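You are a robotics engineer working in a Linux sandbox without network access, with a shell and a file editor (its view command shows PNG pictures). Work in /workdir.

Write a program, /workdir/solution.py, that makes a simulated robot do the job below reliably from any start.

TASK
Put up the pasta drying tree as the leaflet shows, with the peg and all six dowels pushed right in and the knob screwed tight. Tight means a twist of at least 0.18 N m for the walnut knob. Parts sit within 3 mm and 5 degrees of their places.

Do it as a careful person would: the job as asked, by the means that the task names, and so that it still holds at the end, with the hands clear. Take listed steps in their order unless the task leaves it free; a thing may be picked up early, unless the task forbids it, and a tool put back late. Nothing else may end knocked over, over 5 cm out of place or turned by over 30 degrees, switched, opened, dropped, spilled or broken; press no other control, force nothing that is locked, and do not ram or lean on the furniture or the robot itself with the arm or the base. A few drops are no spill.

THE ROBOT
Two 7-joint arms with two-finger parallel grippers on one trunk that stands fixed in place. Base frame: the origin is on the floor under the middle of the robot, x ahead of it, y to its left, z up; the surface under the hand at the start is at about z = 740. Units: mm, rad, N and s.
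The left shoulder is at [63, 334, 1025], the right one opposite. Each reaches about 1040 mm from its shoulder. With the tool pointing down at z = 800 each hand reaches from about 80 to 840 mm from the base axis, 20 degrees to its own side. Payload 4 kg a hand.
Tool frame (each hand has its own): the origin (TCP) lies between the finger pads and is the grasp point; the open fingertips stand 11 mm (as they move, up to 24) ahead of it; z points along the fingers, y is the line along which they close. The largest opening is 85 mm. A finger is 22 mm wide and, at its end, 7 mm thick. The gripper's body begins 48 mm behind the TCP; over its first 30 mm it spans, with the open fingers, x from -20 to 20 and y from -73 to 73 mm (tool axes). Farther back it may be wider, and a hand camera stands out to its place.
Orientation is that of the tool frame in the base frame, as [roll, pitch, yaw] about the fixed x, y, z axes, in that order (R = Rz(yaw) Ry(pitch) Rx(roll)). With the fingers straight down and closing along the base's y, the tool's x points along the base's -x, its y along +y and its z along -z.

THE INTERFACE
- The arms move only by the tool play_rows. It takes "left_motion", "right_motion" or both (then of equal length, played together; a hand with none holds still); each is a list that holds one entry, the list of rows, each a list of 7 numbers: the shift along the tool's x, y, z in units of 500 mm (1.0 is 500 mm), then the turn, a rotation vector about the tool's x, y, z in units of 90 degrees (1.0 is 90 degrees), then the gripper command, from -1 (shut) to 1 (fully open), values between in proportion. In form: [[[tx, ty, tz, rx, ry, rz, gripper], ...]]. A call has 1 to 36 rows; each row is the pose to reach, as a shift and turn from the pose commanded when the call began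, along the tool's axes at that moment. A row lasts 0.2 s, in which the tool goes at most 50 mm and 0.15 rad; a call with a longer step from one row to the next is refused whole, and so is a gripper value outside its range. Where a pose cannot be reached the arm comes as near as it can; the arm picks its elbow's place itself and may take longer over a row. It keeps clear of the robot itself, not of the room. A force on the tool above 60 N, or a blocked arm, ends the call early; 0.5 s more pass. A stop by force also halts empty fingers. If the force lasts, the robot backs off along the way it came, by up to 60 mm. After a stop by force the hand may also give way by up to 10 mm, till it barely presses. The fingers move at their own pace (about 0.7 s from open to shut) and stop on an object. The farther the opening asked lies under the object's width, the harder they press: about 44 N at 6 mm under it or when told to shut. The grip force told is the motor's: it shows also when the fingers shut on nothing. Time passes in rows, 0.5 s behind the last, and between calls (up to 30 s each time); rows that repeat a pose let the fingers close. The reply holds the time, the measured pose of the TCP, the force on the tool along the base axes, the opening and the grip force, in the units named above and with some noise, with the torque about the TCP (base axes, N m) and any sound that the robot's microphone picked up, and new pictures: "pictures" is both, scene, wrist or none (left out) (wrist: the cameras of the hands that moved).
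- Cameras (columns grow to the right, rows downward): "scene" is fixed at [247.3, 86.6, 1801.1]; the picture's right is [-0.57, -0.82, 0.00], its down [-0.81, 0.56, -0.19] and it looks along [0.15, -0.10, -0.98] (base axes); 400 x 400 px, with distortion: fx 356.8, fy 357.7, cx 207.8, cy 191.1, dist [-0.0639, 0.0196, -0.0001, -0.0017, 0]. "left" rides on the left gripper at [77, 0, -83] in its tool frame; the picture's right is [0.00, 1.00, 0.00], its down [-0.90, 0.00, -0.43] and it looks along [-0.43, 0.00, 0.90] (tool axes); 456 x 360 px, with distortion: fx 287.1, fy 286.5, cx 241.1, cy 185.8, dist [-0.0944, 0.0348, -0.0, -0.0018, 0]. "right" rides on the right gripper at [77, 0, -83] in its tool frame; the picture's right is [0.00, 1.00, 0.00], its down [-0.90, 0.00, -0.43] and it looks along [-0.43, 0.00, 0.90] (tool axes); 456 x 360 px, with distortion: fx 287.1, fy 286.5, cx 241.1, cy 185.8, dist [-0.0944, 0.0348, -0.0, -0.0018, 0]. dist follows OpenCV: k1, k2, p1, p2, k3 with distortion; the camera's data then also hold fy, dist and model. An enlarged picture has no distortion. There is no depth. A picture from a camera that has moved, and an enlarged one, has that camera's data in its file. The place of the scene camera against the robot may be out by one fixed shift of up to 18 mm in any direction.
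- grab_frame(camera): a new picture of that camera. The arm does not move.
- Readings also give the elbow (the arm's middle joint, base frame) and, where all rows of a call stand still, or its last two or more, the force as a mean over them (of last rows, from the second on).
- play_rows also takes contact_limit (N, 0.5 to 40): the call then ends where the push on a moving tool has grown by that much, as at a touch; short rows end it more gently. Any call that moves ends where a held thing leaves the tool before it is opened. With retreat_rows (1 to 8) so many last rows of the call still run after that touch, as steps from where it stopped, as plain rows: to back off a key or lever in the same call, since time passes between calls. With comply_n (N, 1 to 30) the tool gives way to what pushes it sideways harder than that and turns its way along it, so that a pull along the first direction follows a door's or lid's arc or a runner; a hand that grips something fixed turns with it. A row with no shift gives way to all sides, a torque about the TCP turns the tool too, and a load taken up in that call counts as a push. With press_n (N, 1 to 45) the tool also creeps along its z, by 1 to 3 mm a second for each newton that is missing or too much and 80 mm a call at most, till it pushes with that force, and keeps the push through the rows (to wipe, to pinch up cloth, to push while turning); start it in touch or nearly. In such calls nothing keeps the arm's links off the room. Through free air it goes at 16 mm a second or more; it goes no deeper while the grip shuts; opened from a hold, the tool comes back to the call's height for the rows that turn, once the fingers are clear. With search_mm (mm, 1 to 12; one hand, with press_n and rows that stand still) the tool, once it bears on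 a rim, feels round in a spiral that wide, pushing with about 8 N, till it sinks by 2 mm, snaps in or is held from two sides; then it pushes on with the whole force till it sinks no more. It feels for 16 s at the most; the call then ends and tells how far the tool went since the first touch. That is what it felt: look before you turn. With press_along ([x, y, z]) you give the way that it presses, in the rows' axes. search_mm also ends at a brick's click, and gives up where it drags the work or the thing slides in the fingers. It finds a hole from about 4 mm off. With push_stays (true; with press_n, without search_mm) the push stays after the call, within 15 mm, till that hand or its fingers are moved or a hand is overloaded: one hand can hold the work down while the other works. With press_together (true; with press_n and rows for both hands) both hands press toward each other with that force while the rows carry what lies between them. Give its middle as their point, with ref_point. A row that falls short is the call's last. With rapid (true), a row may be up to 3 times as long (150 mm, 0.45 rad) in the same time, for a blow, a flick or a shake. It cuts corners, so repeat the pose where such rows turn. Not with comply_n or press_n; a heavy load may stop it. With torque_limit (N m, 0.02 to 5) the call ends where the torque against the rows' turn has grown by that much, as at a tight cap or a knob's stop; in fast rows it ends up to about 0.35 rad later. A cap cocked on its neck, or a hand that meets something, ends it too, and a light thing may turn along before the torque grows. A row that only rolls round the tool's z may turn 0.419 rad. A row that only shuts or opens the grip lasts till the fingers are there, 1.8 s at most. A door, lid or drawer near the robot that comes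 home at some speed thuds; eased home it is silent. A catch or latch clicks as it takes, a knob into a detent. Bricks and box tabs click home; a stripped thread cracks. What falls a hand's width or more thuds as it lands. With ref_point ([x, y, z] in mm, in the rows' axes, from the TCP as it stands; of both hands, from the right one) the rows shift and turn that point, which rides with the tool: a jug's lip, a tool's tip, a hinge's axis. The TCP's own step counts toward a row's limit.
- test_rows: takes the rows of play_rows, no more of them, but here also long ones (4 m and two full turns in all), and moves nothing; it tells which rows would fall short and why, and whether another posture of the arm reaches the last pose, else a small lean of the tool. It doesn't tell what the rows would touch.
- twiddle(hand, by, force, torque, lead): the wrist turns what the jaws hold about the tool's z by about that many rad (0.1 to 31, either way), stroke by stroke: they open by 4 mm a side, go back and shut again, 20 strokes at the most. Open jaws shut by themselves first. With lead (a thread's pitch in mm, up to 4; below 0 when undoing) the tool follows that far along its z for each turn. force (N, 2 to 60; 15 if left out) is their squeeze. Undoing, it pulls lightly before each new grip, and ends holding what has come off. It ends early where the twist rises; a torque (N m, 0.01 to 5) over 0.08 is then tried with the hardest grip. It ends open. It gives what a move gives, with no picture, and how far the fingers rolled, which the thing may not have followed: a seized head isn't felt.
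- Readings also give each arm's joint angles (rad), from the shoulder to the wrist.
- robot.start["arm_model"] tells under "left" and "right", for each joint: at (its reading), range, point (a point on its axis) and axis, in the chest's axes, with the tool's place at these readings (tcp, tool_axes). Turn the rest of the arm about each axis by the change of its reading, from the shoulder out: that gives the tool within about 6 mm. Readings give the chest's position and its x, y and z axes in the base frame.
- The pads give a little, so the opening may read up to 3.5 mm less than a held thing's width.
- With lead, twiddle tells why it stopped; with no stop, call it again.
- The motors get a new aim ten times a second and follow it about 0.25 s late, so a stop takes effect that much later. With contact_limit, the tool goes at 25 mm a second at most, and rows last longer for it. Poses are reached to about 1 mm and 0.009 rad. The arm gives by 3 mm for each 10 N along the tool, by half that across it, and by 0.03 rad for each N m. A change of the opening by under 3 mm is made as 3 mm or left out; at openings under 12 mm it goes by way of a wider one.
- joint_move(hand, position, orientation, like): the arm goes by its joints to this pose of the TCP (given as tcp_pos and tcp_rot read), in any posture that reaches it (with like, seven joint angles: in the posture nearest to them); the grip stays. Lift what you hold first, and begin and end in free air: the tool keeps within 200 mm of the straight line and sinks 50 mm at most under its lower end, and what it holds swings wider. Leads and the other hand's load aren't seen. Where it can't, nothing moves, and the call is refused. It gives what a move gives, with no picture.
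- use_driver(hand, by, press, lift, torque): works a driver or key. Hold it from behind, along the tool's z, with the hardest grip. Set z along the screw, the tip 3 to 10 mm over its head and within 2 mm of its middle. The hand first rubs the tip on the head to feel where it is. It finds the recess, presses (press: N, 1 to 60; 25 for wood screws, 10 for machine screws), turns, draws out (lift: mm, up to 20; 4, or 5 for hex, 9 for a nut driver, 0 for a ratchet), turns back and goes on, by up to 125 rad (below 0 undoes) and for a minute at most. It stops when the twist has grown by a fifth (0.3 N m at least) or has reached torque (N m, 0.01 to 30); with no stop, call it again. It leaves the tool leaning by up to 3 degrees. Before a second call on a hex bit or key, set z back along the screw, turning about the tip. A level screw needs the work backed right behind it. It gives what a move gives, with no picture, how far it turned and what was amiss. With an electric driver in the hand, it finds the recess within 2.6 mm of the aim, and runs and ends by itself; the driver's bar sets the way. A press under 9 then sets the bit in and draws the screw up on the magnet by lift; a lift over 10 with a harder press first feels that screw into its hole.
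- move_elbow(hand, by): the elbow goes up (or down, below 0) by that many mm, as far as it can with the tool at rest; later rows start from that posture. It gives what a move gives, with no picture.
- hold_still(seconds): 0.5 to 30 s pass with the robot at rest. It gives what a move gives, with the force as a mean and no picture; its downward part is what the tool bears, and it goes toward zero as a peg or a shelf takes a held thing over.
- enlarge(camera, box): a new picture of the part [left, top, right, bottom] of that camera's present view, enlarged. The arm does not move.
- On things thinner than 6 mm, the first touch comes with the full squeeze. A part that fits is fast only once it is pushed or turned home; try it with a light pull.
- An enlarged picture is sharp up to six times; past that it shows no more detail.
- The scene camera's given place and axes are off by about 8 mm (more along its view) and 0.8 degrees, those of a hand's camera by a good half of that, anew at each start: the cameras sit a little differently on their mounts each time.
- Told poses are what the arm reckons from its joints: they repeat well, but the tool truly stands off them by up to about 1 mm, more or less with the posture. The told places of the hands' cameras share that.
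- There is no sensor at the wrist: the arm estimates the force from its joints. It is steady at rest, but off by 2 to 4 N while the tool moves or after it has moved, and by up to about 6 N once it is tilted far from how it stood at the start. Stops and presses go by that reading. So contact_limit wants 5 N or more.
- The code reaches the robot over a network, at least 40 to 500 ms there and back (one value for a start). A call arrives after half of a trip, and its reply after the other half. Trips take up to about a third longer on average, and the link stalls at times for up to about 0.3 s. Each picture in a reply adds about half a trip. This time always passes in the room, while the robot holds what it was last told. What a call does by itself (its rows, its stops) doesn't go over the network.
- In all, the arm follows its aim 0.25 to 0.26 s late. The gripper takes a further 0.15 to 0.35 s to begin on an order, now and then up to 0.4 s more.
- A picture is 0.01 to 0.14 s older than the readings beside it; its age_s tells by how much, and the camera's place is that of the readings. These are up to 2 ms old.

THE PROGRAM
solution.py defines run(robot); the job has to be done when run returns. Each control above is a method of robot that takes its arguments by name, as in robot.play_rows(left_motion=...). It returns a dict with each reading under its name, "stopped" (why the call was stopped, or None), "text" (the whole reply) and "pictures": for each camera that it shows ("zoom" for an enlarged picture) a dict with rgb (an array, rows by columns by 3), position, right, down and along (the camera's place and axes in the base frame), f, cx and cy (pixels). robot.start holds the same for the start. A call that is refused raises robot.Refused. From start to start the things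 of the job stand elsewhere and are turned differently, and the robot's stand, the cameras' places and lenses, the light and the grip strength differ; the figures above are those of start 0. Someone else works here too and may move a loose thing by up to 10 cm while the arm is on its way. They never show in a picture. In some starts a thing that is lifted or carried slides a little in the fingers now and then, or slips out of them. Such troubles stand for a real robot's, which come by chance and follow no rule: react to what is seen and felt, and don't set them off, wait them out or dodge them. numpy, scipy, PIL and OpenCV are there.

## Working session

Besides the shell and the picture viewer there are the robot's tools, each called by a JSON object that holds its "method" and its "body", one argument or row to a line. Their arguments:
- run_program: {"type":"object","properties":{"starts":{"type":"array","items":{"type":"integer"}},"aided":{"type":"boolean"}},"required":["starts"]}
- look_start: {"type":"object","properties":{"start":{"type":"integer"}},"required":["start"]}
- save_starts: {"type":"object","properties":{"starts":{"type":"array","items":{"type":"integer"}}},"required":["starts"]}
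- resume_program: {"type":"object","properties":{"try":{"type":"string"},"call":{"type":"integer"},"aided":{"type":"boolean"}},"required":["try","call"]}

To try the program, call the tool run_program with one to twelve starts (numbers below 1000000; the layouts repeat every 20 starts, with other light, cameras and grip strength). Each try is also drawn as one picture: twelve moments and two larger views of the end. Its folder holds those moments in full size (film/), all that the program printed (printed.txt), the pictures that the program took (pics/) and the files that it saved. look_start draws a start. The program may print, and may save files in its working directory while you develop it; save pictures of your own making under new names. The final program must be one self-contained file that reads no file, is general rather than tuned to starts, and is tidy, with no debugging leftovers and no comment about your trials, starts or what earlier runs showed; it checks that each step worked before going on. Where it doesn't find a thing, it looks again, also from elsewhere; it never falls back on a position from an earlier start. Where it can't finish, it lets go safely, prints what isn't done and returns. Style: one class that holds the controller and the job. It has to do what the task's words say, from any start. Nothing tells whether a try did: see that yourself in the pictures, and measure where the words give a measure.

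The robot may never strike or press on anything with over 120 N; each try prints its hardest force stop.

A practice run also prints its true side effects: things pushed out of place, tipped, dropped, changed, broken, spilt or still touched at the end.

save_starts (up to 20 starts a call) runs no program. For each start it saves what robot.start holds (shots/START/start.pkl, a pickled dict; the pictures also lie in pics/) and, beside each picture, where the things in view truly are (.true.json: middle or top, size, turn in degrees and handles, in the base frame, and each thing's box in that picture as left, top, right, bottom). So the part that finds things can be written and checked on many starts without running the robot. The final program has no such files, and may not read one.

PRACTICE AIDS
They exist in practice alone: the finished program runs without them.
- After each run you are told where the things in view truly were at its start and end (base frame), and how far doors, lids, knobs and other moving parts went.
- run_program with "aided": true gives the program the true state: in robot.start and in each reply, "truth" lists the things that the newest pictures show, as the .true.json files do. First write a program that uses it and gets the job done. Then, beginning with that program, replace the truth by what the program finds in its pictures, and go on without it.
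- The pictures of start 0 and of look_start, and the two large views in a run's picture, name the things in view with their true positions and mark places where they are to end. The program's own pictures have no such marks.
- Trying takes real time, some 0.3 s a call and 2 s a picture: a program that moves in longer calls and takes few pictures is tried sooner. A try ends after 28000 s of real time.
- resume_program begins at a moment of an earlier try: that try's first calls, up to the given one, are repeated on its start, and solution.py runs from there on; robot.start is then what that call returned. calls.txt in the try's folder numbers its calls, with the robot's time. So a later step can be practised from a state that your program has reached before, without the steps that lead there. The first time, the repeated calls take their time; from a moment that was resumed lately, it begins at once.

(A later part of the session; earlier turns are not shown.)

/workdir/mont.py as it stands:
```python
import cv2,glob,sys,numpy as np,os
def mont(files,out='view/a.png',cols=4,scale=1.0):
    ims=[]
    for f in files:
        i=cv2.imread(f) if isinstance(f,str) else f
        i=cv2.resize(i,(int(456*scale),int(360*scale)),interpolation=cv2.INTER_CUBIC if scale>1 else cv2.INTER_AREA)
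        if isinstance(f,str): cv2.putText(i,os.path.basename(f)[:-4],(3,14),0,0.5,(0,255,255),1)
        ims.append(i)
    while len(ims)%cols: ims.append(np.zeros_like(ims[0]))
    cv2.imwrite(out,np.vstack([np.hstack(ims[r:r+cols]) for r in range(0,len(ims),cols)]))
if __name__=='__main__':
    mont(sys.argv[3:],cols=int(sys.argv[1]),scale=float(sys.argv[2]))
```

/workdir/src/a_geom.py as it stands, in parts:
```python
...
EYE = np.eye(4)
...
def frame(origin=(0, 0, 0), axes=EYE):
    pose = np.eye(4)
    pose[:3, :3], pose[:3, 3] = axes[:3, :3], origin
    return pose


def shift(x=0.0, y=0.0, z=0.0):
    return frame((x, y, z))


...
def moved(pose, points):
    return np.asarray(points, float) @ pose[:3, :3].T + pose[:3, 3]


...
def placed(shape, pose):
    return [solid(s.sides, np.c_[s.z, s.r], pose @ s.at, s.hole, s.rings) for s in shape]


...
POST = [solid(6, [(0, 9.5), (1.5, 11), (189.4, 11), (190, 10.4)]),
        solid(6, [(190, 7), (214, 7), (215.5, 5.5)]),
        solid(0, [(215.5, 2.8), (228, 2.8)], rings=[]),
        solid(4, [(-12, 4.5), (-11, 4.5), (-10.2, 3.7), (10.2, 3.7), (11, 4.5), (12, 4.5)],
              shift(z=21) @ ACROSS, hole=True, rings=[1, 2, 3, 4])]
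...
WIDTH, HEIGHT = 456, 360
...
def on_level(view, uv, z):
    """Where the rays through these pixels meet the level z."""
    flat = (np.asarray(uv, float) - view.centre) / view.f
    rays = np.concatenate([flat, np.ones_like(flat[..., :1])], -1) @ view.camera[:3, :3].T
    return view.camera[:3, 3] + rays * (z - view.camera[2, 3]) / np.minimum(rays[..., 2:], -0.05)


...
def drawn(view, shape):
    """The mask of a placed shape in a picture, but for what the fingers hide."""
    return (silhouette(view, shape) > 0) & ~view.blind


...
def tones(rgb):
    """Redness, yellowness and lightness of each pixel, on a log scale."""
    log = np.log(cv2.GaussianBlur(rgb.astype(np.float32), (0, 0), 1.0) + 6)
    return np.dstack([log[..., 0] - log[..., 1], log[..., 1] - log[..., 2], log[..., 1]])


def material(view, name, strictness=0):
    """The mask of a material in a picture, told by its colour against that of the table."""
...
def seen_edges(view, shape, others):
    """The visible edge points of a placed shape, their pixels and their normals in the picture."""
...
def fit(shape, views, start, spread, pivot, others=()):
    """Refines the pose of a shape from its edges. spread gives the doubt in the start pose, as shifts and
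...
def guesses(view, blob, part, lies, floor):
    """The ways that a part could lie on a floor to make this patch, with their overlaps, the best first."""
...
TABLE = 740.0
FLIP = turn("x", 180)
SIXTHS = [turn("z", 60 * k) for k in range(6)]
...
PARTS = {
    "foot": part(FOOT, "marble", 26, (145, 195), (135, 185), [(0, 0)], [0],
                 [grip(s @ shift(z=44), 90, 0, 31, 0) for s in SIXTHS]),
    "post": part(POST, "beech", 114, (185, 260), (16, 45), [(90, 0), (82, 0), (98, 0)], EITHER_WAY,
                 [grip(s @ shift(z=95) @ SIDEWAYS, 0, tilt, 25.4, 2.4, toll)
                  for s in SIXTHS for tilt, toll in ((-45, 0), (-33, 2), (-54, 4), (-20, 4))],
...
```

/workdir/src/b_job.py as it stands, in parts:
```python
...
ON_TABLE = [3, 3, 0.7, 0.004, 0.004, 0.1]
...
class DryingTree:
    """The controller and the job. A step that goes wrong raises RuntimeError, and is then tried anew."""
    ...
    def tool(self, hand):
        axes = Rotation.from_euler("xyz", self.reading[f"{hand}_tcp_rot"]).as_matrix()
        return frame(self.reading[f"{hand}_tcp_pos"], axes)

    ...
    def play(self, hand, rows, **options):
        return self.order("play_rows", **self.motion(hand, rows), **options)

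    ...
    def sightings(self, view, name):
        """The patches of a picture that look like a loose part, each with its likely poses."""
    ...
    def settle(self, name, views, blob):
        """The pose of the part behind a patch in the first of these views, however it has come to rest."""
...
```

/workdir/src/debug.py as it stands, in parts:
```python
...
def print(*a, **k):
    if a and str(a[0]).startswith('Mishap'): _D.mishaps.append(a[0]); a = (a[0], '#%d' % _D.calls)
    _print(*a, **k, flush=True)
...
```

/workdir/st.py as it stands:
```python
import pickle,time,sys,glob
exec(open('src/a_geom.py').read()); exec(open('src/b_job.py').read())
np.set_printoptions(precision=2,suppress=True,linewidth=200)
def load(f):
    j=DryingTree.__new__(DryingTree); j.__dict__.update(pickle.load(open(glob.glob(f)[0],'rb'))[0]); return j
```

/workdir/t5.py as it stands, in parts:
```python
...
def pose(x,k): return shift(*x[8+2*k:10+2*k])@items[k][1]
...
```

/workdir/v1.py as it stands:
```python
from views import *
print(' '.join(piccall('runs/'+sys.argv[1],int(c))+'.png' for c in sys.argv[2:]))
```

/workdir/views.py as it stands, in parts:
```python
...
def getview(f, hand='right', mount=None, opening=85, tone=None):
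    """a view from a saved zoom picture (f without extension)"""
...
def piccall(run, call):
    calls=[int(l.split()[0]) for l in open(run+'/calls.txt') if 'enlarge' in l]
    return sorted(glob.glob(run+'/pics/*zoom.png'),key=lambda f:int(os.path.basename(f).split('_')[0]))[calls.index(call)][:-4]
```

```bash
cd /workdir; cat build.py; cat ed.py; cat src/debug.py
```

```text
import sys,glob,base64
parts=['src/a_geom.py','src/b_job.py']
if 'final' not in sys.argv: parts.append('src/debug.py')
parts+= [a for a in sys.argv[1:] if a.endswith('.py')]
src='\n\n'.join(open(p).read() for p in parts)
for a in sys.argv[1:]:
    if a.endswith('.pkl'): src+='\nimport base64\nSTATE=base64.b64decode(%r)\n'%base64.b64encode(open(a,'rb').read())
open('solution.py','w').write(src)
exec(compile(src,'solution.py','exec'),{'__name__':'x'})
print('built',parts)
class Ed:
    def __init__(s,f): s.f=f; s.s=open(f).read()
    def sub(s,start,end,new):
        a=s.s.index(start); b=s.s.index(end,a) if end else len(s.s)
        s.s=s.s[:a]+new+s.s[b:]; s.w()
    def rep(s,a,b):
        assert s.s.count(a)==1,(s.s.count(a),a)
        s.s=s.s.replace(a,b); s.w()
    def w(s): open(s.f,'w').write(s.s)
J=Ed('src/b_job.py'); G=Ed('src/a_geom.py'); D=Ed('src/debug.py')
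# ---- development only
import pickle, traceback, time as _time
np.set_printoptions(precision=2, suppress=True, linewidth=200)
_D = Record(calls=0, depth=0, looks=0, views=[])
LIMIT = [1500, 9]
_D.mishaps = []
_print = print
def print(*a, **k):
    if a and str(a[0]).startswith('Mishap'): _D.mishaps.append(a[0]); a = (a[0], '#%d' % _D.calls)
    _print(*a, **k, flush=True)
def _short(x):
    if isinstance(x, np.ndarray) and x.shape == (4, 4): return str(x[:3, 3].round(1))
    if isinstance(x, (list, np.ndarray, Record)): return '..'
    return str(x)
def _wrap(name):
    f = getattr(DryingTree, name)
    def g(self, *a, **k):
        print('  ' * _D.depth + '> %s(%s) #%d' % (name, ', '.join(map(_short, a)), _D.calls)); _D.depth += 1
        try: return f(self, *a, **k)
        except RuntimeError as e:
            print('  ' * _D.depth + '!! ' + str(e)); raise
        finally: _D.depth -= 1
    setattr(DryingTree, name, g)
for _n in 'study survey calibrate set_foot pick put_down search bring carry line_up push_in hold_tree let_go travel free_hands find_tree relay turn_tree brace start_dowel finish_dowel take_stock squeeze_in push_by_end dowel_end peg_offset check_peg nudge_peg hold_post'.split() + [n for n in dir(DryingTree) if n.startswith('fit_')]:
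    if hasattr(DryingTree, _n): _wrap(_n)
_order = DryingTree.order
def _o(self, control, **a):
    h = a.get('hand') or ('left' if 'left_motion' in a else 'right' if 'right_motion' in a else None)
    if _D.calls > LIMIT[0] or len(_D.mishaps) > LIMIT[1]: raise KeyboardInterrupt('dev limit')
    _D.calls += 1
    try: return _order(self, control, **a)
    except self.robot.Refused as e:
        _D.calls -= 1; print('!! refused', e); raise
    finally:
        r = self.reading
        if h and (control != 'joint_move' or r['stopped'] or abs(self.joints(h) - a['like']).max() > 0.2):
            opt = {k: np.round(np.array(v, float), 2).tolist() for k, v in a.items() if not k.endswith('motion') and k not in ('press_along', 'position', 'orientation', 'hand')}
            if 'like' in a: opt['got'] = self.joints(h).round(2).tolist()
            extra = [x.replace('the force on the tool changed by as much as was asked; the commanded pose now lies on the row\'s line, as far along as the tool got', 'TOUCH') for x in r['text'].split('\n') if x and not x.startswith(('left', 'right', 'chest', 't:'))]
            print('  ' * _D.depth + '#%d %s %s %s F%s T%s op %.1f/%.0f' % (_D.calls, h[0], control[:4], r[h + '_tcp_pos'], r[h + '_wrist_force'], r[h + '_wrist_torque'], r[h + '_opening'], r[h + '_gripper_force']), opt or '', *extra)
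DryingTree.order = _o
_look = DryingTree.look
def _l(self, hand, points=None):
    v = _look(self, hand, points); _D.calls += 1; v.n = _D.calls; v.canvas = cv2.resize(v.smooth[..., ::-1].clip(0, 255).astype(np.uint8), None, fx=2, fy=2, interpolation=cv2.INTER_CUBIC)
    return v
DryingTree.look = _l
def _draw(self, name, v, ok, others=()):
    for u in seen_edges(v, self.body(name), others)[1]:
        cv2.circle(v.canvas, tuple(((u * 2 + .5) * 16).astype(int)), 18, (0, 255, 0) if ok else (0, 0, 255), -1, cv2.LINE_AA, 4)
    cv2.imwrite('o%03d.jpg' % v.n, v.canvas)
_fit = fit
def fit(*a, **k):
    r = _fit(*a, **k); _D.scores.append((r.support, r.score)); return r
_D.scores = []
_refit = DryingTree.refit
def _r(self, name, view, *a, **k):
    _D.scores = []; old = self.where[name]; ok = _refit(self, name, view, *a, **k); new = self.where[name]
    ref = kind(name).lead if name not in self.tree else frame(kind(name).middle)
    d = (new @ ref)[:3, 3] - (old @ ref)[:3, 3]
    print('  ' * _D.depth + 'fit #%d %s %s score %.2f at %s moved %s rot %s' % (view.n, name, bool(ok), max(_D.scores)[1], self.middle(name).round(1), d.round(1), np.degrees(rotvec(new @ inv(old))).round(1)))
    _draw(self, name, view, ok, self.surroundings(name, view)); return ok
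DryingTree.refit = _r
_mf = DryingTree.measure_foot
def _m(self, view, *a):
    _D.scores = []; ok = _mf(self, view, *a); print('  ' * _D.depth + 'foot #%d' % view.n, ok, round(max(_D.scores[1:])[1], 2), self.where['foot'][:3, 3], round(bearing(self.where['foot'][:3, 0]), 1)); _draw(self, 'foot', view, ok); return ok
DryingTree.measure_foot = _m
_st = DryingTree.settle
def _t(self, name, views, blob):
    r = _st(self, name, views, blob); print('  ' * _D.depth + 'settled #%d %s score %.2f at %s axis %s' % (views[0].n, name, r.score, moved(r.pose, kind(name).middle).round(1), r.pose[:3, 2]))
    old = self.where[name]; self.where[name] = r.pose
    for v in views: _draw(self, name, v, r.score > GOOD_FIT)
    self.where[name] = old; return r
DryingTree.settle = _t
_np = DryingTree.note_parts
def _p(self, view, names):
    s = _np(self, view, names); print('  ' * _D.depth + 'seen #%d' % view.n, {n: self.middle(n).round().tolist() for n in sorted(s)}); return s
DryingTree.note_parts = _p
_cal = DryingTree.calibrate
def _c(self, hand):
    old = self.mount[hand]; _cal(self, hand); e = inv(old) @ self.mount[hand]
    print('  mount', e[:3, 3], np.degrees(rotvec(e)), 'foot', self.where['foot'][:3, 3], round(bearing(self.where['foot'][:3, 0]), 1))
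DryingTree.calibrate = _c
_depth = DryingTree.depth
def _d(self, joint):
    d = _depth(self, joint)
    if (_D.calls, d) != getattr(_D, 'last', None): print('  ' * _D.depth + 'depth %s %.1f' % (joint.name, d))
    _D.last = _D.calls, d; return d
DryingTree.depth = _d
_sq = DryingTree.squeeze
def _s(self, force, shifts):
    r = _sq(self, force, shifts); print('  ' * _D.depth + 'squeeze %.0f span %.1f L %s R %s FL %s FR %s' % (force, norm((self.tool('right') - self.tool('left'))[:2, 3]), r[0], r[1], self.force('left'), self.force('right'))); return r
DryingTree.squeeze = _s
_succ = DryingTree.succeeds
def _su(self, step):
    def traced():
        try: step()
        except Exception as e:
            if not isinstance(e, RuntimeError): print('Error', repr(e), [(x.name, x.lineno) for x in traceback.extract_tb(e.__traceback__) if x.name != 'g'][-5:])
            raise
    return _succ(self, traced)
DryingTree.succeeds = _su
def _save(self, tag):
    pickle.dump(({k: v for k, v in self.__dict__.items() if k not in ('robot', 'surveys')}, _D.calls), open('state_%03d_%s.pkl' % (_D.calls, tag), 'wb'))
def _stepwrap(name):
    f = getattr(DryingTree, name)
    def g(self, *a, **k):
        _save(self, name); return f(self, *a, **k)
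    setattr(DryingTree, name, g)
for _n in dir(DryingTree):
    if _n.startswith(('fit_', 'set_foot', 'check_peg')): _stepwrap(_n)
def run(robot):
    import sys, io, contextlib
    if 'STATE' in globals():
        job = DryingTree.__new__(DryingTree); d, _D.calls = pickle.loads(STATE); job.__dict__.update(d); job.robot = robot
        job.backdrop = job.backdrop if isinstance(job.backdrop, cKDTree) else cKDTree(job.backdrop); job.way_out = getattr(job, 'way_out', {}); job.pending = getattr(job, 'pending', None); job.doubts = getattr(job, 'doubts', {}); job.upset = getattr(job, 'upset', set()); job.balks = getattr(job, 'balks', []); job.snags = getattr(job, 'snags', [])
        if not hasattr(job, 'checked'):
            job.checked, job.peg_joint = False, None
            if 'peg' in job.tree: job.peg_joint = Record(name='peg', host='foot', force=0, hand='right', mouth=min((h @ shift(-15.5, 0, 47) @ ACROSS for h in HALVES), key=lambda m: gap(job.where['foot'] @ m, job.where['peg'])[1]))
    else: job = DryingTree(robot)
    with open('log.txt', 'w') as f, contextlib.redirect_stdout(f):
        try: experiment(job) if 'experiment' in globals() else job.work()
        except (Exception, KeyboardInterrupt) as e: print('Error', repr(e), [(x.name, x.lineno) for x in traceback.extract_tb(e.__traceback__) if x.name != 'g'][-5:])
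        _save(job, 'end')
    L = open('log.txt').read().split('\n')
    print('calls', _D.calls, 't', job.reading['t'], 'tree', job.tree); print('\n'.join(list(dict.fromkeys(x.strip() for x in L if 'Mishap' in x or 'Error' in x or 'Not done' in x))[:8]))
```

```bash
cd /workdir && ls runs/046_start88 | head; ls runs/046_start88/pics | head -8; awk '{print $4}' runs/046_start88/calls.txt | tr '\n' ' ' | sed 's/hold_still enlarge/L/g; s/play_rows/p/g; s/joint_move/j/g' | fold -w 200; cat views.py
```

```text
calls.txt
film
film.png
pics
printed.txt
solution.py
000_left.json
000_left.png
000_right.json
000_right.png
000_scene.json
000_scene.png
011_zoom.json
011_zoom.png
p j p j p j L j L j p j L j L j j L j L j j L j j L p j L p p L p p j p p p p j j L j L j j L j j L p j L j L j p j L p p L p p j j j p L p p p L p p p j j L p p L p p L p j L p j p L p L p L p j L p 
p L p p j p p p p p j p L p L p L j p j L p p L p p j j j p j j L p p p p L p p p L p p p p p j j j j j j L p j L p p L p p p j j j p L p p p L p p p j j j L p p L p p p j j j p L p p p twiddle twiddl
e twiddle twiddle p p L p j j L p p p p p p p j j L p p p p j j j L p p L p p j j j j j p L p p p p p p p p p L p p p p j j L p p p p p p p j j L p p p p j L p p L p p j j j j j p L p p p p p p p p p 
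p L p p p p j j L p p p p p p p j j L p p p p j j L p p L p p j j j j j p L p p p p p p p p p p p p p L p L p L p j j p p p p j j L p L p L p j j p p p p p p p p p j j L p p p p j j L p p p p p p p j 
j L p p p p j j L p p L p p j j p L p p p p p p p p p p p L p L p L p j j p p p p p p p p p p p j j L p p p p j j L p p p p p p p j j L p p p p j j L p p L p p p j j p L p p p p p p p p p L p p p p j 
j L p p p p p p p j j L p p p p j j L p p L p p j j p L p p p p p p p p p p p p L p L p L p j j p p p p p p p p j L p p p j p j p j L j L j L L j p j L j L j j L p p p j L p L p L p j j p p p p p p p 
p p p j j L p p p p j p j j L p j L p p p p p p j j L p j j j j p p p p j j j j L p j from st import *
import json,os
def getview(f, hand='right', mount=None, opening=85, tone=None):
    """a view from a saved zoom picture (f without extension)"""
    d=json.load(open(f+'.json')); rgb=cv2.imread(f+'.png')[...,::-1].astype(np.float32)
    s=json.load(open(os.path.dirname(f)+'/000_%s.json'%hand))
    cam=frame(d['position'],Rotation.from_matrix(np.c_[d['right'],d['down'],d['along']]).as_matrix())
    told=frame([77,0,-83],Rotation.from_matrix(np.c_[[0,1,0],[-.9,0,-.43],[-.43,0,.9]]).as_matrix())
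    tool=cam@inv(told)
    v=Record(hand=hand,tool=tool,camera=cam if mount is None else tool@mount,f=d['f'],centre=np.array([d['cx'],d['cy']]),fingers=placed(fingers(opening),tool))
    v.smooth,v.tones=cv2.GaussianBlur(rgb,(0,0),.7),tones(rgb); v.blind=grown(silhouette(v,v.fingers),11)
    if tone is not None: v.tones-=tone
    return v
def piccall(run, call):
    calls=[int(l.split()[0]) for l in open(run+'/calls.txt') if 'enlarge' in l]
    return sorted(glob.glob(run+'/pics/*zoom.png'),key=lambda f:int(os.path.basename(f).split('_')[0]))[calls.index(call)][:-4]
```

```bash
cd /workdir && awk '$1>=640 && $1<=700' runs/046_start88/calls.txt | awk '{printf "%s:%s ", $1,$4}' | sed 's/hold_still/h/g; s/enlarge/L/g; s/play_rows/p/g; s/joint_move/j/g' | fold -w 200
```

```text
640:L 641:p 642:p 643:p 644:j 645:p 646:j 647:p 648:j 649:h 650:L 651:j 652:h 653:L 654:j 655:h 656:L 657:h 658:L 659:j 660:p 661:j 662:h 663:L 664:j 665:h 666:L 667:j 668:j 669:h 670:L 671:p 672:p 67
3:p 674:j 675:h 676:L 677:p 678:h 679:L 680:p 681:h 682:L 683:p 684:j 685:j 686:p 687:p 688:p 689:p 690:p 691:p 692:p 693:p 694:p 695:p 696:j 697:j 698:h 699:L 700:p 
```

```bash
cd /workdir && awk '$1>=600 && $1<=642' runs/046_start88/calls.txt | awk '{printf "%s:%s ", $1,$4}' | sed 's/hold_still/h/g; s/enlarge/L/g; s/play_rows/p/g; s/joint_move/j/g' | fold -w 200; L=$(awk '$1>=600 && $1<=700 && $4=="enlarge" {print $1}' runs/046_start88/calls.txt | tr '\n' ' '); echo; echo $L; python3 mont.py 4 0.8 $(python3 v1.py 046_start88 $L)
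```

```text
600:p 601:p 602:j 603:j 604:p 605:h 606:L 607:p 608:p 609:p 610:p 611:p 612:p 613:p 614:p 615:p 616:p 617:p 618:p 619:h 620:L 621:p 622:h 623:L 624:p 625:h 626:L 627:p 628:j 629:j 630:p 631:p 632:p 63
3:p 634:p 635:p 636:p 637:p 638:j 639:h 640:L 641:p 642:p 
606 620 623 626 640 650 653 656 658 663 666 670 676 679 682 699
```

View /workdir/view/a.png

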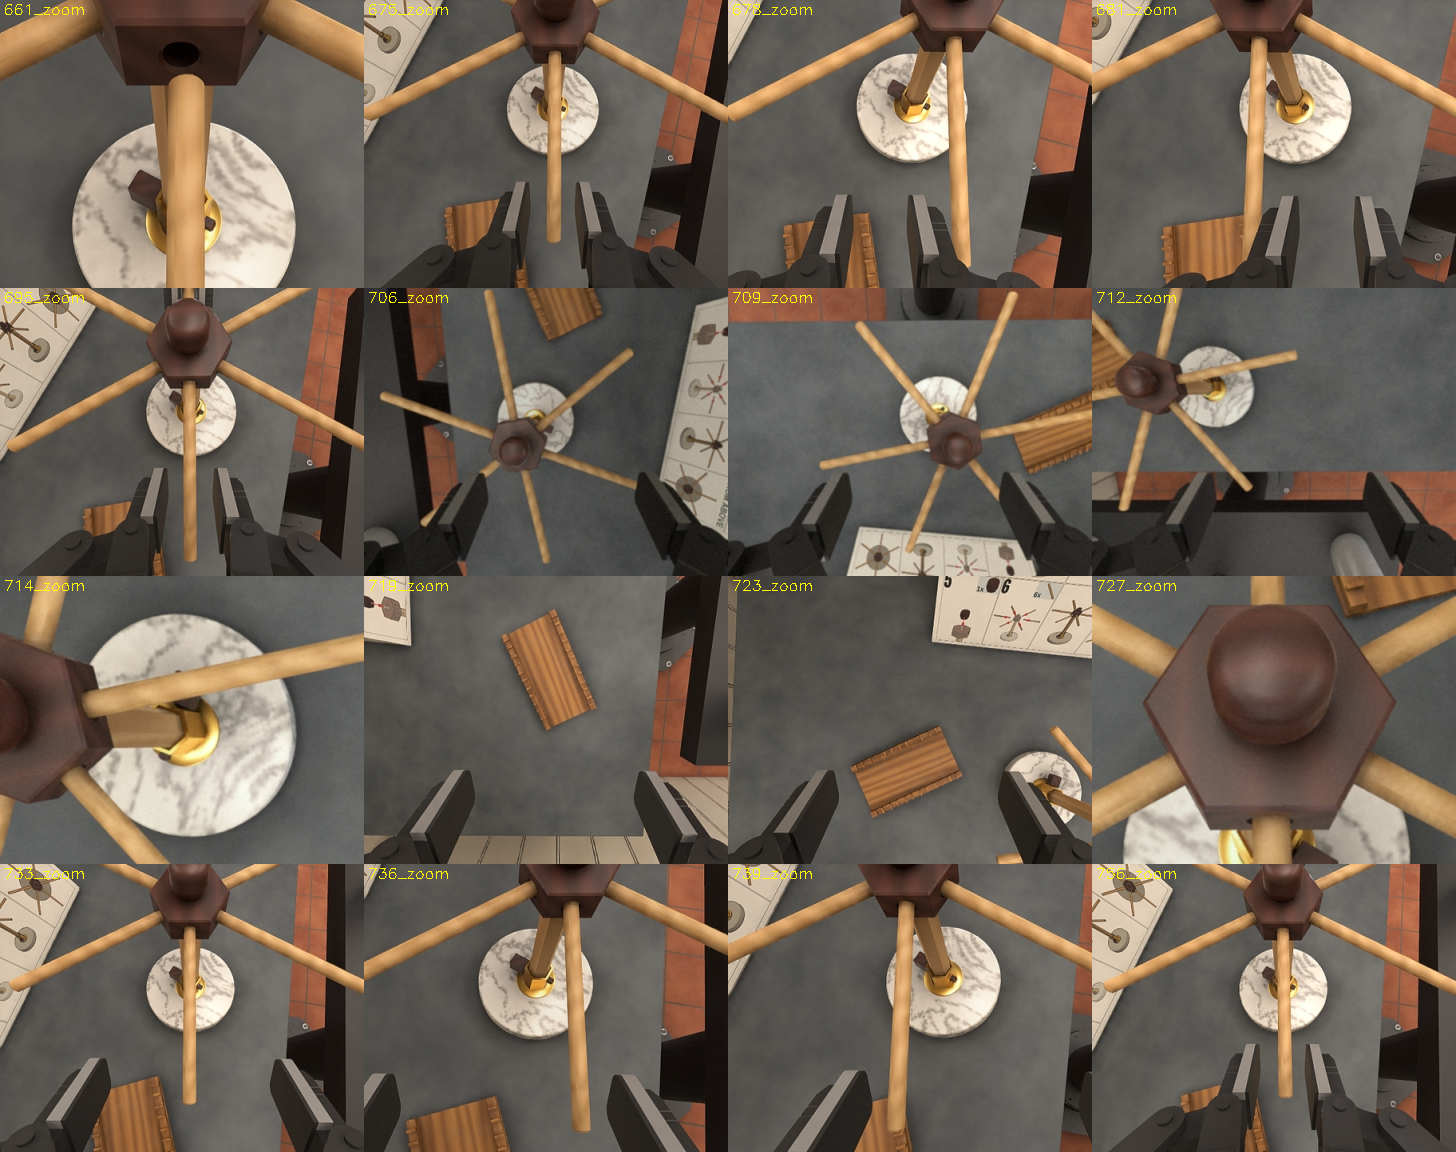

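```bash
cd /workdir && L=$(awk '$1>=185 && $1<=268 && $4=="enlarge" {print $1}' runs/046_start86/calls.txt | tr '\n' ' '); echo $L; python3 mont.py 5 0.66 $(python3 v1.py 046_start86 $L); cat st.py
```

```text
188 191 194 197 202 205 208 212 215 221 225 229 232 236 240 244 247 252 256 267
import pickle,time,sys,glob
exec(open('src/a_geom.py').read()); exec(open('src/b_job.py').read())
np.set_printoptions(precision=2,suppress=True,linewidth=200)
def load(f):
    j=DryingTree.__new__(DryingTree); j.__dict__.update(pickle.load(open(glob.glob(f)[0],'rb'))[0]); return j
```

View /workdir/view/a.png

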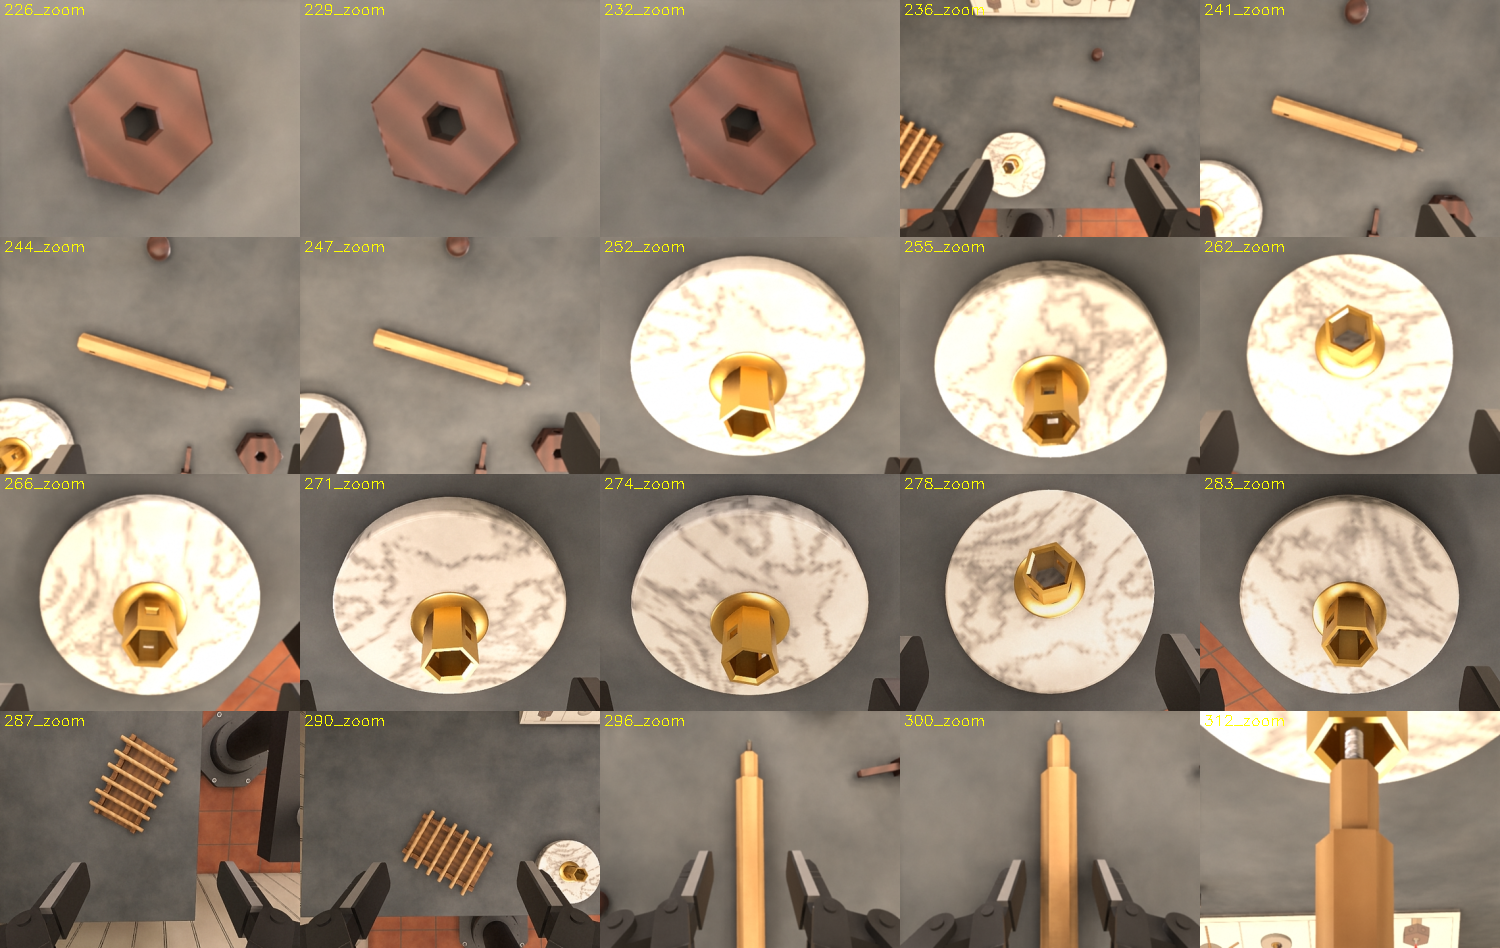

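```bash
cd /workdir && cat > t44.py <<'EOF'
from views import *
R='runs/046_start86'
j=DryingTree.__new__(DryingTree); j.where={}; j.tree=[]; j.upset={'post'}; j.backdrop=cKDTree([[2000.,0,0]]); j.load={'left':None,'right':None}; j.doubts={}
j.surroundings=lambda n,v:[]
w=getview(piccall(R,197)); ground=on_level(w,np.dstack(np.meshgrid(range(WIDTH),range(HEIGHT))),TABLE)
tone=np.median(w.tones[~w.blind&(abs(ground[...,0]-500)<140)],0)
vs=[getview(piccall(R,c),tone=tone) for c in (208,205,202)]
for v in vs: print('tool',v.tool[:3,3], len(j.sightings(v,'post')))
blob=j.sightings(vs[0],'post')[0]
for g in blob.guesses: print('guess',g.overlap,moved(g.pose,[0,0,114]),g.pose[:3,2])
r=j.settle('post',vs,blob); print(r.score,r.support,moved(r.pose,[0,0,114]),r.pose[:3,2],r.pose[:3,0])
EOF
python3 t44.py; grep -n "^ *2[45][0-9] " runs/046_start86/calls.txt | head -0; cat runs/046_start86/pics/$(basename $(python3 v1.py 046_start86 252) .png).json
```

```text
tool [ 648.53 -263.87 1061.28] 0
tool [ 600.43 -308.16 1049.48] 1
tool [ 600.88 -218.45 1048.7 ] 1
{"position": [609.7, -290.3, 942.1], "right": [-0.9532, 0.3024, 0.0046], "down": [0.3015, 0.9515, -0.061], "along": [-0.0228, -0.0567, -0.9981], "f": 295.8, "cx": 225.7, "cy": 167.7, "age_s": 0.101}Traceback (most recent call last):
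  File "/workdir/t44.py", line 9, in <module>
    blob=j.sightings(vs[0],'post')[0]
         ~~~~~~~~~~~~~~~~~~~~~~~~~^^^
IndexError: list index out of range
```

```bash
cd /workdir && sed -i 's/for c in (208,205,202)/for c in (205,208,202)/' t44.py && cat >> t44.py <<'EOF'
def show(tag,view,starts,spread=ON_TABLE):
    out=[]
    for k,s in enumerate(starts):
        f=fit(POST,[view],s,spread,frame(moved(s,[0,0,114])),[])
        out.append((f.support,f.score,k,f.pose))
    out.sort(key=lambda o:-o[0])
    for o in out[:6]: print(tag,'support %.1f score %.2f k %d'%o[:3],moved(o[3],[0,0,114]),o[3][:3,2],o[3][:3,0])
    return out
v=getview(piccall(R,252),tone=tone,opening=45)
p=r.pose if r.pose[0,2]*0+r.pose[1,2]<0 else None
print('pose',r.pose)
show('252',v,[r.pose@d for d in PARTS['post'].doubles])
EOF
python3 t44.py
```

```text
tool [ 600.43 -308.16 1049.48] 1
tool [ 648.53 -263.87 1061.28] 0
tool [ 600.88 -218.45 1048.7 ] 1
guess 0.6760223328806398 [ 609.5  -285.96  761.39] [-0.3  -0.94 -0.14]
guess 0.675986331158745 [ 609.5  -280.83  751.  ] [-0.3  -0.95  0.  ]
guess 0.6438815990234971 [ 615.53 -262.14  751.  ] [0.3  0.95 0.  ]
guess 0.6409204162391909 [ 612.89 -277.14  766.55] [-0.3  -0.94  0.14]
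guess 0.6408216403876754 [ 615.59 -267.75  766.55] [0.3  0.94 0.14]
guess 0.6350289188788373 [ 617.77 -259.36  761.39] [ 0.3   0.94 -0.14]
0.6234763675225347 197.10615615487555 [ 618.24 -256.96  759.37] [0.3  0.95 0.03] [-0.82  0.27 -0.5 ]
pose [[  -0.82   -0.48    0.3   584.14]
 [   0.27    0.13    0.95 -365.69]
 [  -0.5     0.87    0.03  755.98]
 [   0.      0.      0.      1.  ]]
252 support 48.0 score 0.58 k 7 [ 619.59 -251.79  759.77] [0.29 0.96 0.03] [-0.83  0.24  0.5 ]
252 support 42.8 score 0.56 k 1 [ 618.77 -254.43  759.56] [0.29 0.96 0.03] [-0.83  0.24  0.5 ]
252 support 37.8 score 0.54 k 6 [ 619.6  -251.77  759.76] [0.29 0.96 0.03] [-0.82  0.27 -0.5 ]
252 support 36.4 score 0.53 k 2 [ 618.88 -254.09  759.56] [0.29 0.96 0.03] [-0.01 -0.03  1.  ]
252 support 28.2 score 0.50 k 0 [ 618.76 -254.48  759.58] [0.29 0.96 0.03] [-0.82  0.27 -0.5 ]
252 support 16.1 score 0.46 k 8 [ 619.55 -251.9   759.73] [0.29 0.96 0.03] [-0.01 -0.03  1.  ]
```

```bash
cd /workdir && cat > t45.py <<'EOF'
exec(open('t44.py').read().split('r=j.settle')[0])
part=PARTS['post']; views=vs; found=[]
for floor in (0,10,20,28):
    for guess in guesses(views[0], blob, part, part.lies, TABLE + floor)[:9]:
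        body = placed(part.shape, guess.pose)
        filled = [material(view, part.colour, -1)[drawn(view, body)] for view in views]
        found.append((np.concatenate(filled).mean(), guess.pose))
spread=np.r_[3,3,3,[6/185]*2,0.001]
for k,(f,p) in enumerate(sorted(found,key=lambda o:-o[0])):
    r=fit(POST,views,p,spread,p@frame(part.middle),[])
    print(k,'%.2f'%f,moved(p,part.middle),p[:3,2],'-> %.0f %.2f'%(r.support,r.score),moved(r.pose,part.middle),r.pose[:3,2])
EOF
python3 t45.py; grep -n "post" runs/046_start86/printed.txt | head
```

```text
tool [ 600.43 -308.16 1049.48] 1
tool [ 648.53 -263.87 1061.28] 0
tool [ 600.88 -218.45 1048.7 ] 1
guess 0.6760223328806398 [ 609.5  -285.96  761.39] [-0.3  -0.94 -0.14]
guess 0.675986331158745 [ 609.5  -280.83  751.  ] [-0.3  -0.95  0.  ]
guess 0.6438815990234971 [ 615.53 -262.14  751.  ] [0.3  0.95 0.  ]
guess 0.6409204162391909 [ 612.89 -277.14  766.55] [-0.3  -0.94  0.14]
guess 0.6408216403876754 [ 615.59 -267.75  766.55] [0.3  0.94 0.14]
guess 0.6350289188788373 [ 617.77 -259.36  761.39] [ 0.3   0.94 -0.14]
0 0.66 [ 609.5  -280.83  751.  ] [-0.3  -0.95  0.  ] -> 15 0.42 [ 612.19 -275.63  757.1 ] [-0.3  -0.96 -0.01]
1 0.65 [ 610.59 -281.25  761.  ] [-0.3  -0.95  0.  ] -> -4 0.40 [ 612.1  -276.93  759.42] [-0.3  -0.96 -0.  ]
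2 0.65 [ 609.5  -285.96  761.39] [-0.3  -0.94 -0.14] -> -44 0.35 [ 609.84 -283.41  757.77] [-0.3  -0.95 -0.08]
3 0.64 [ 615.53 -262.14  751.  ] [0.3  0.95 0.  ] -> 181 0.60 [ 618.07 -256.86  757.84] [0.3  0.95 0.02]
4 0.63 [ 616.3  -263.46  761.  ] [0.3  0.95 0.  ] -> 181 0.60 [ 618.24 -256.92  759.21] [0.3  0.95 0.03]
5 0.63 [ 611.86 -282.42  771.  ] [-0.3  -0.95  0.  ] -> -37 0.36 [ 611.16 -280.73  761.32] [-0.29 -0.96  0.  ]
6 0.62 [ 617.77 -259.36  761.39] [ 0.3   0.94 -0.14] -> 91 0.50 [ 618.54 -255.97  759.3 ] [ 0.29  0.96 -0.06]
7 0.62 [ 612.89 -277.14  766.55] [-0.3  -0.94  0.14] -> 20 0.42 [ 612.88 -274.94  761.01] [-0.29 -0.96  0.06]
8 0.62 [ 615.59 -267.75  766.55] [0.3  0.94 0.14] -> -40 0.36 [ 616.45 -263.33  760.88] [0.31 0.95 0.09]
9 0.62 [ 610.39 -287.76  771.39] [-0.3  -0.94 -0.14] -> -64 0.33 [ 609.58 -285.64  761.16] [-0.3  -0.95 -0.06]
10 0.61 [ 617.22 -264.89  771.  ] [0.3  0.95 0.  ] -> 3 0.40 [ 616.79 -262.55  761.57] [0.3  0.95 0.02]
11 0.60 [ 618.59 -261.15  771.39] [ 0.3   0.94 -0.14] -> 57 0.46 [ 618.75 -256.57  762.72] [ 0.29  0.96 -0.07]
12 0.60 [ 612.33 -283.46  779.  ] [-0.3  -0.95  0.  ] -> -50 0.34 [ 611.61 -280.06  763.52] [-0.29 -0.96  0.01]
13 0.60 [ 613.88 -277.73  776.55] [-0.3  -0.94  0.14] -> -43 0.35 [ 612.94 -276.68  766.51] [-0.28 -0.95  0.1 ]
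14 0.59 [ 616.35 -270.03  776.55] [0.3  0.94 0.14] -> -80 0.32 [ 615.96 -266.28  764.59] [0.31 0.94 0.12]
15 0.59 [ 611.4  -288.35  781.39] [-0.3  -0.94 -0.14] -> -52 0.34 [ 610.05 -287.19  771.76] [-0.3  -0.94 -0.14]
16 0.58 [ 617.94 -265.8   779.  ] [0.3  0.95 0.  ] -> 48 0.45 [ 618.4  -258.81  765.56] [0.3  0.96 0.01]
17 0.58 [ 614.67 -278.53  786.55] [-0.3  -0.94  0.14] -> -40 0.36 [ 612.8  -281.04  776.71] [-0.27 -0.95  0.16]
18 0.57 [ 619.86 -261.29  781.39] [ 0.3   0.94 -0.14] -> 37 0.44 [ 619.44 -256.83  772.4 ] [ 0.29  0.95 -0.12]
19 0.56 [ 617.38 -271.3   786.55] [0.3  0.94 0.14] -> -40 0.36 [ 616.94 -267.19  778.42] [0.31 0.93 0.18]
20 0.56 [ 612.35 -289.27  789.39] [-0.3  -0.94 -0.14] -> -64 0.33 [ 611.17 -287.4   783.92] [-0.31 -0.94 -0.12]
21 0.55 [ 620.62 -261.82  789.39] [ 0.3   0.94 -0.14] -> -17 0.38 [ 620.13 -258.19  785.99] [ 0.28  0.95 -0.16]
22 0.55 [ 615.56 -280.05  794.55] [-0.3  -0.94  0.14] -> -55 0.34 [ 615.28 -276.2   791.95] [-0.28 -0.95  0.14]
23 0.54 [ 618.04 -272.38  794.55] [0.3  0.94 0.14] -> -61 0.34 [ 617.27 -270.42  790.3 ] [0.32 0.94 0.13]
2:Mishap: the post has left the fingers.
3:Mishap: the post is not to be seen in the fingers.
4:Mishap: the post is not to be seen in the fingers.
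5:Mishap: the post has left the fingers.
```

```bash
cd /workdir && cat > t46.py <<'EOF'
exec(open('t44.py').read().split('r=j.settle')[0])
part=PARTS['post']; views=vs
r=j.settle('post',vs,blob)
spread=np.r_[3,3,3,[6/185]*2,0.001]
res=[]
for k,d in enumerate([e@shift(z=z)@s for e in (EYE,shift(z=190)@FLIP) for z in range(-30,31,5) for s in SIXTHS[:3]]):
    p=r.pose@d; f=fit(POST,views,p,spread/2,p@frame(part.middle),[]); res.append((f.support,f.score,k,f.pose))
res.sort(key=lambda o:-o[0])
for o in res[:10]: print('%.0f %.2f %d'%o[:3],moved(o[3],part.middle),o[3][:3,2],o[3][:3,0])
right=[o for o in res if o[3][1,2]<0][0]; print('right',right[:3],moved(right[3],part.middle))
ims=[]
for pose in (r.pose,right[3]):
    row=[]
    for v in vs:
        c=cv2.resize(v.smooth[...,::-1].clip(0,255).astype(np.uint8),None,fx=2,fy=2,interpolation=cv2.INTER_CUBIC)
        for u in seen_edges(v,placed(POST,pose),[])[1]: cv2.circle(c,tuple(((u*2+.5)*16).astype(int)),14,(255,0,0),-1,cv2.LINE_AA,4)
        row.append(c[220:520,180:760])
    ims.append(np.hstack(row))
ims.append(np.hstack([cv2.resize(np.dstack([material(v,'beech',s)*255 for s in (-1,0,1)]).astype(np.uint8),None,fx=2,fy=2)[220:520,180:760] for v in vs]))
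cv2.imwrite('view/a.png',np.vstack(ims))
EOF
python3 t46.py | tail -12
```

```text
guess 0.6350289188788373 [ 617.77 -259.36  761.39] [ 0.3   0.94 -0.14]
389 0.85 47 [ 614.13 -270.08  758.81] [-0.3  -0.95 -0.02] [ 0.83 -0.25 -0.5 ]
388 0.85 44 [ 614.21 -269.86  758.87] [-0.3  -0.95 -0.02] [ 0.83 -0.25 -0.5 ]
378 0.83 42 [ 614.19 -269.89  758.83] [-0.3  -0.95 -0.02] [-0.82  0.27 -0.5 ]
345 0.79 43 [ 614.22 -269.84  758.9 ] [-0.3  -0.95 -0.02] [ 0.01  0.02 -1.  ]
232 0.67 34 [ 625.33 -234.08  759.69] [0.3  0.95 0.01] [-0.83  0.25  0.5 ]
230 0.66 33 [ 625.33 -234.09  759.68] [0.3  0.95 0.02] [-0.82  0.26 -0.5 ]
200 0.63 19 [ 618.21 -256.98  759.3 ] [0.3  0.95 0.03] [-0.83  0.24  0.5 ]
196 0.62 35 [ 625.33 -234.09  759.67] [0.3  0.95 0.02] [-0.   -0.01  1.  ]
194 0.62 18 [ 618.22 -257.01  759.27] [0.3  0.95 0.03] [-0.82  0.27 -0.5 ]
185 0.61 32 [ 625.26 -234.37  759.8 ] [0.3  0.95 0.02] [-0.01 -0.02  1.  ]
right (np.float64(388.6730892604784), np.float64(0.8524715823754114), 47) [ 614.13 -270.08  758.81]
```

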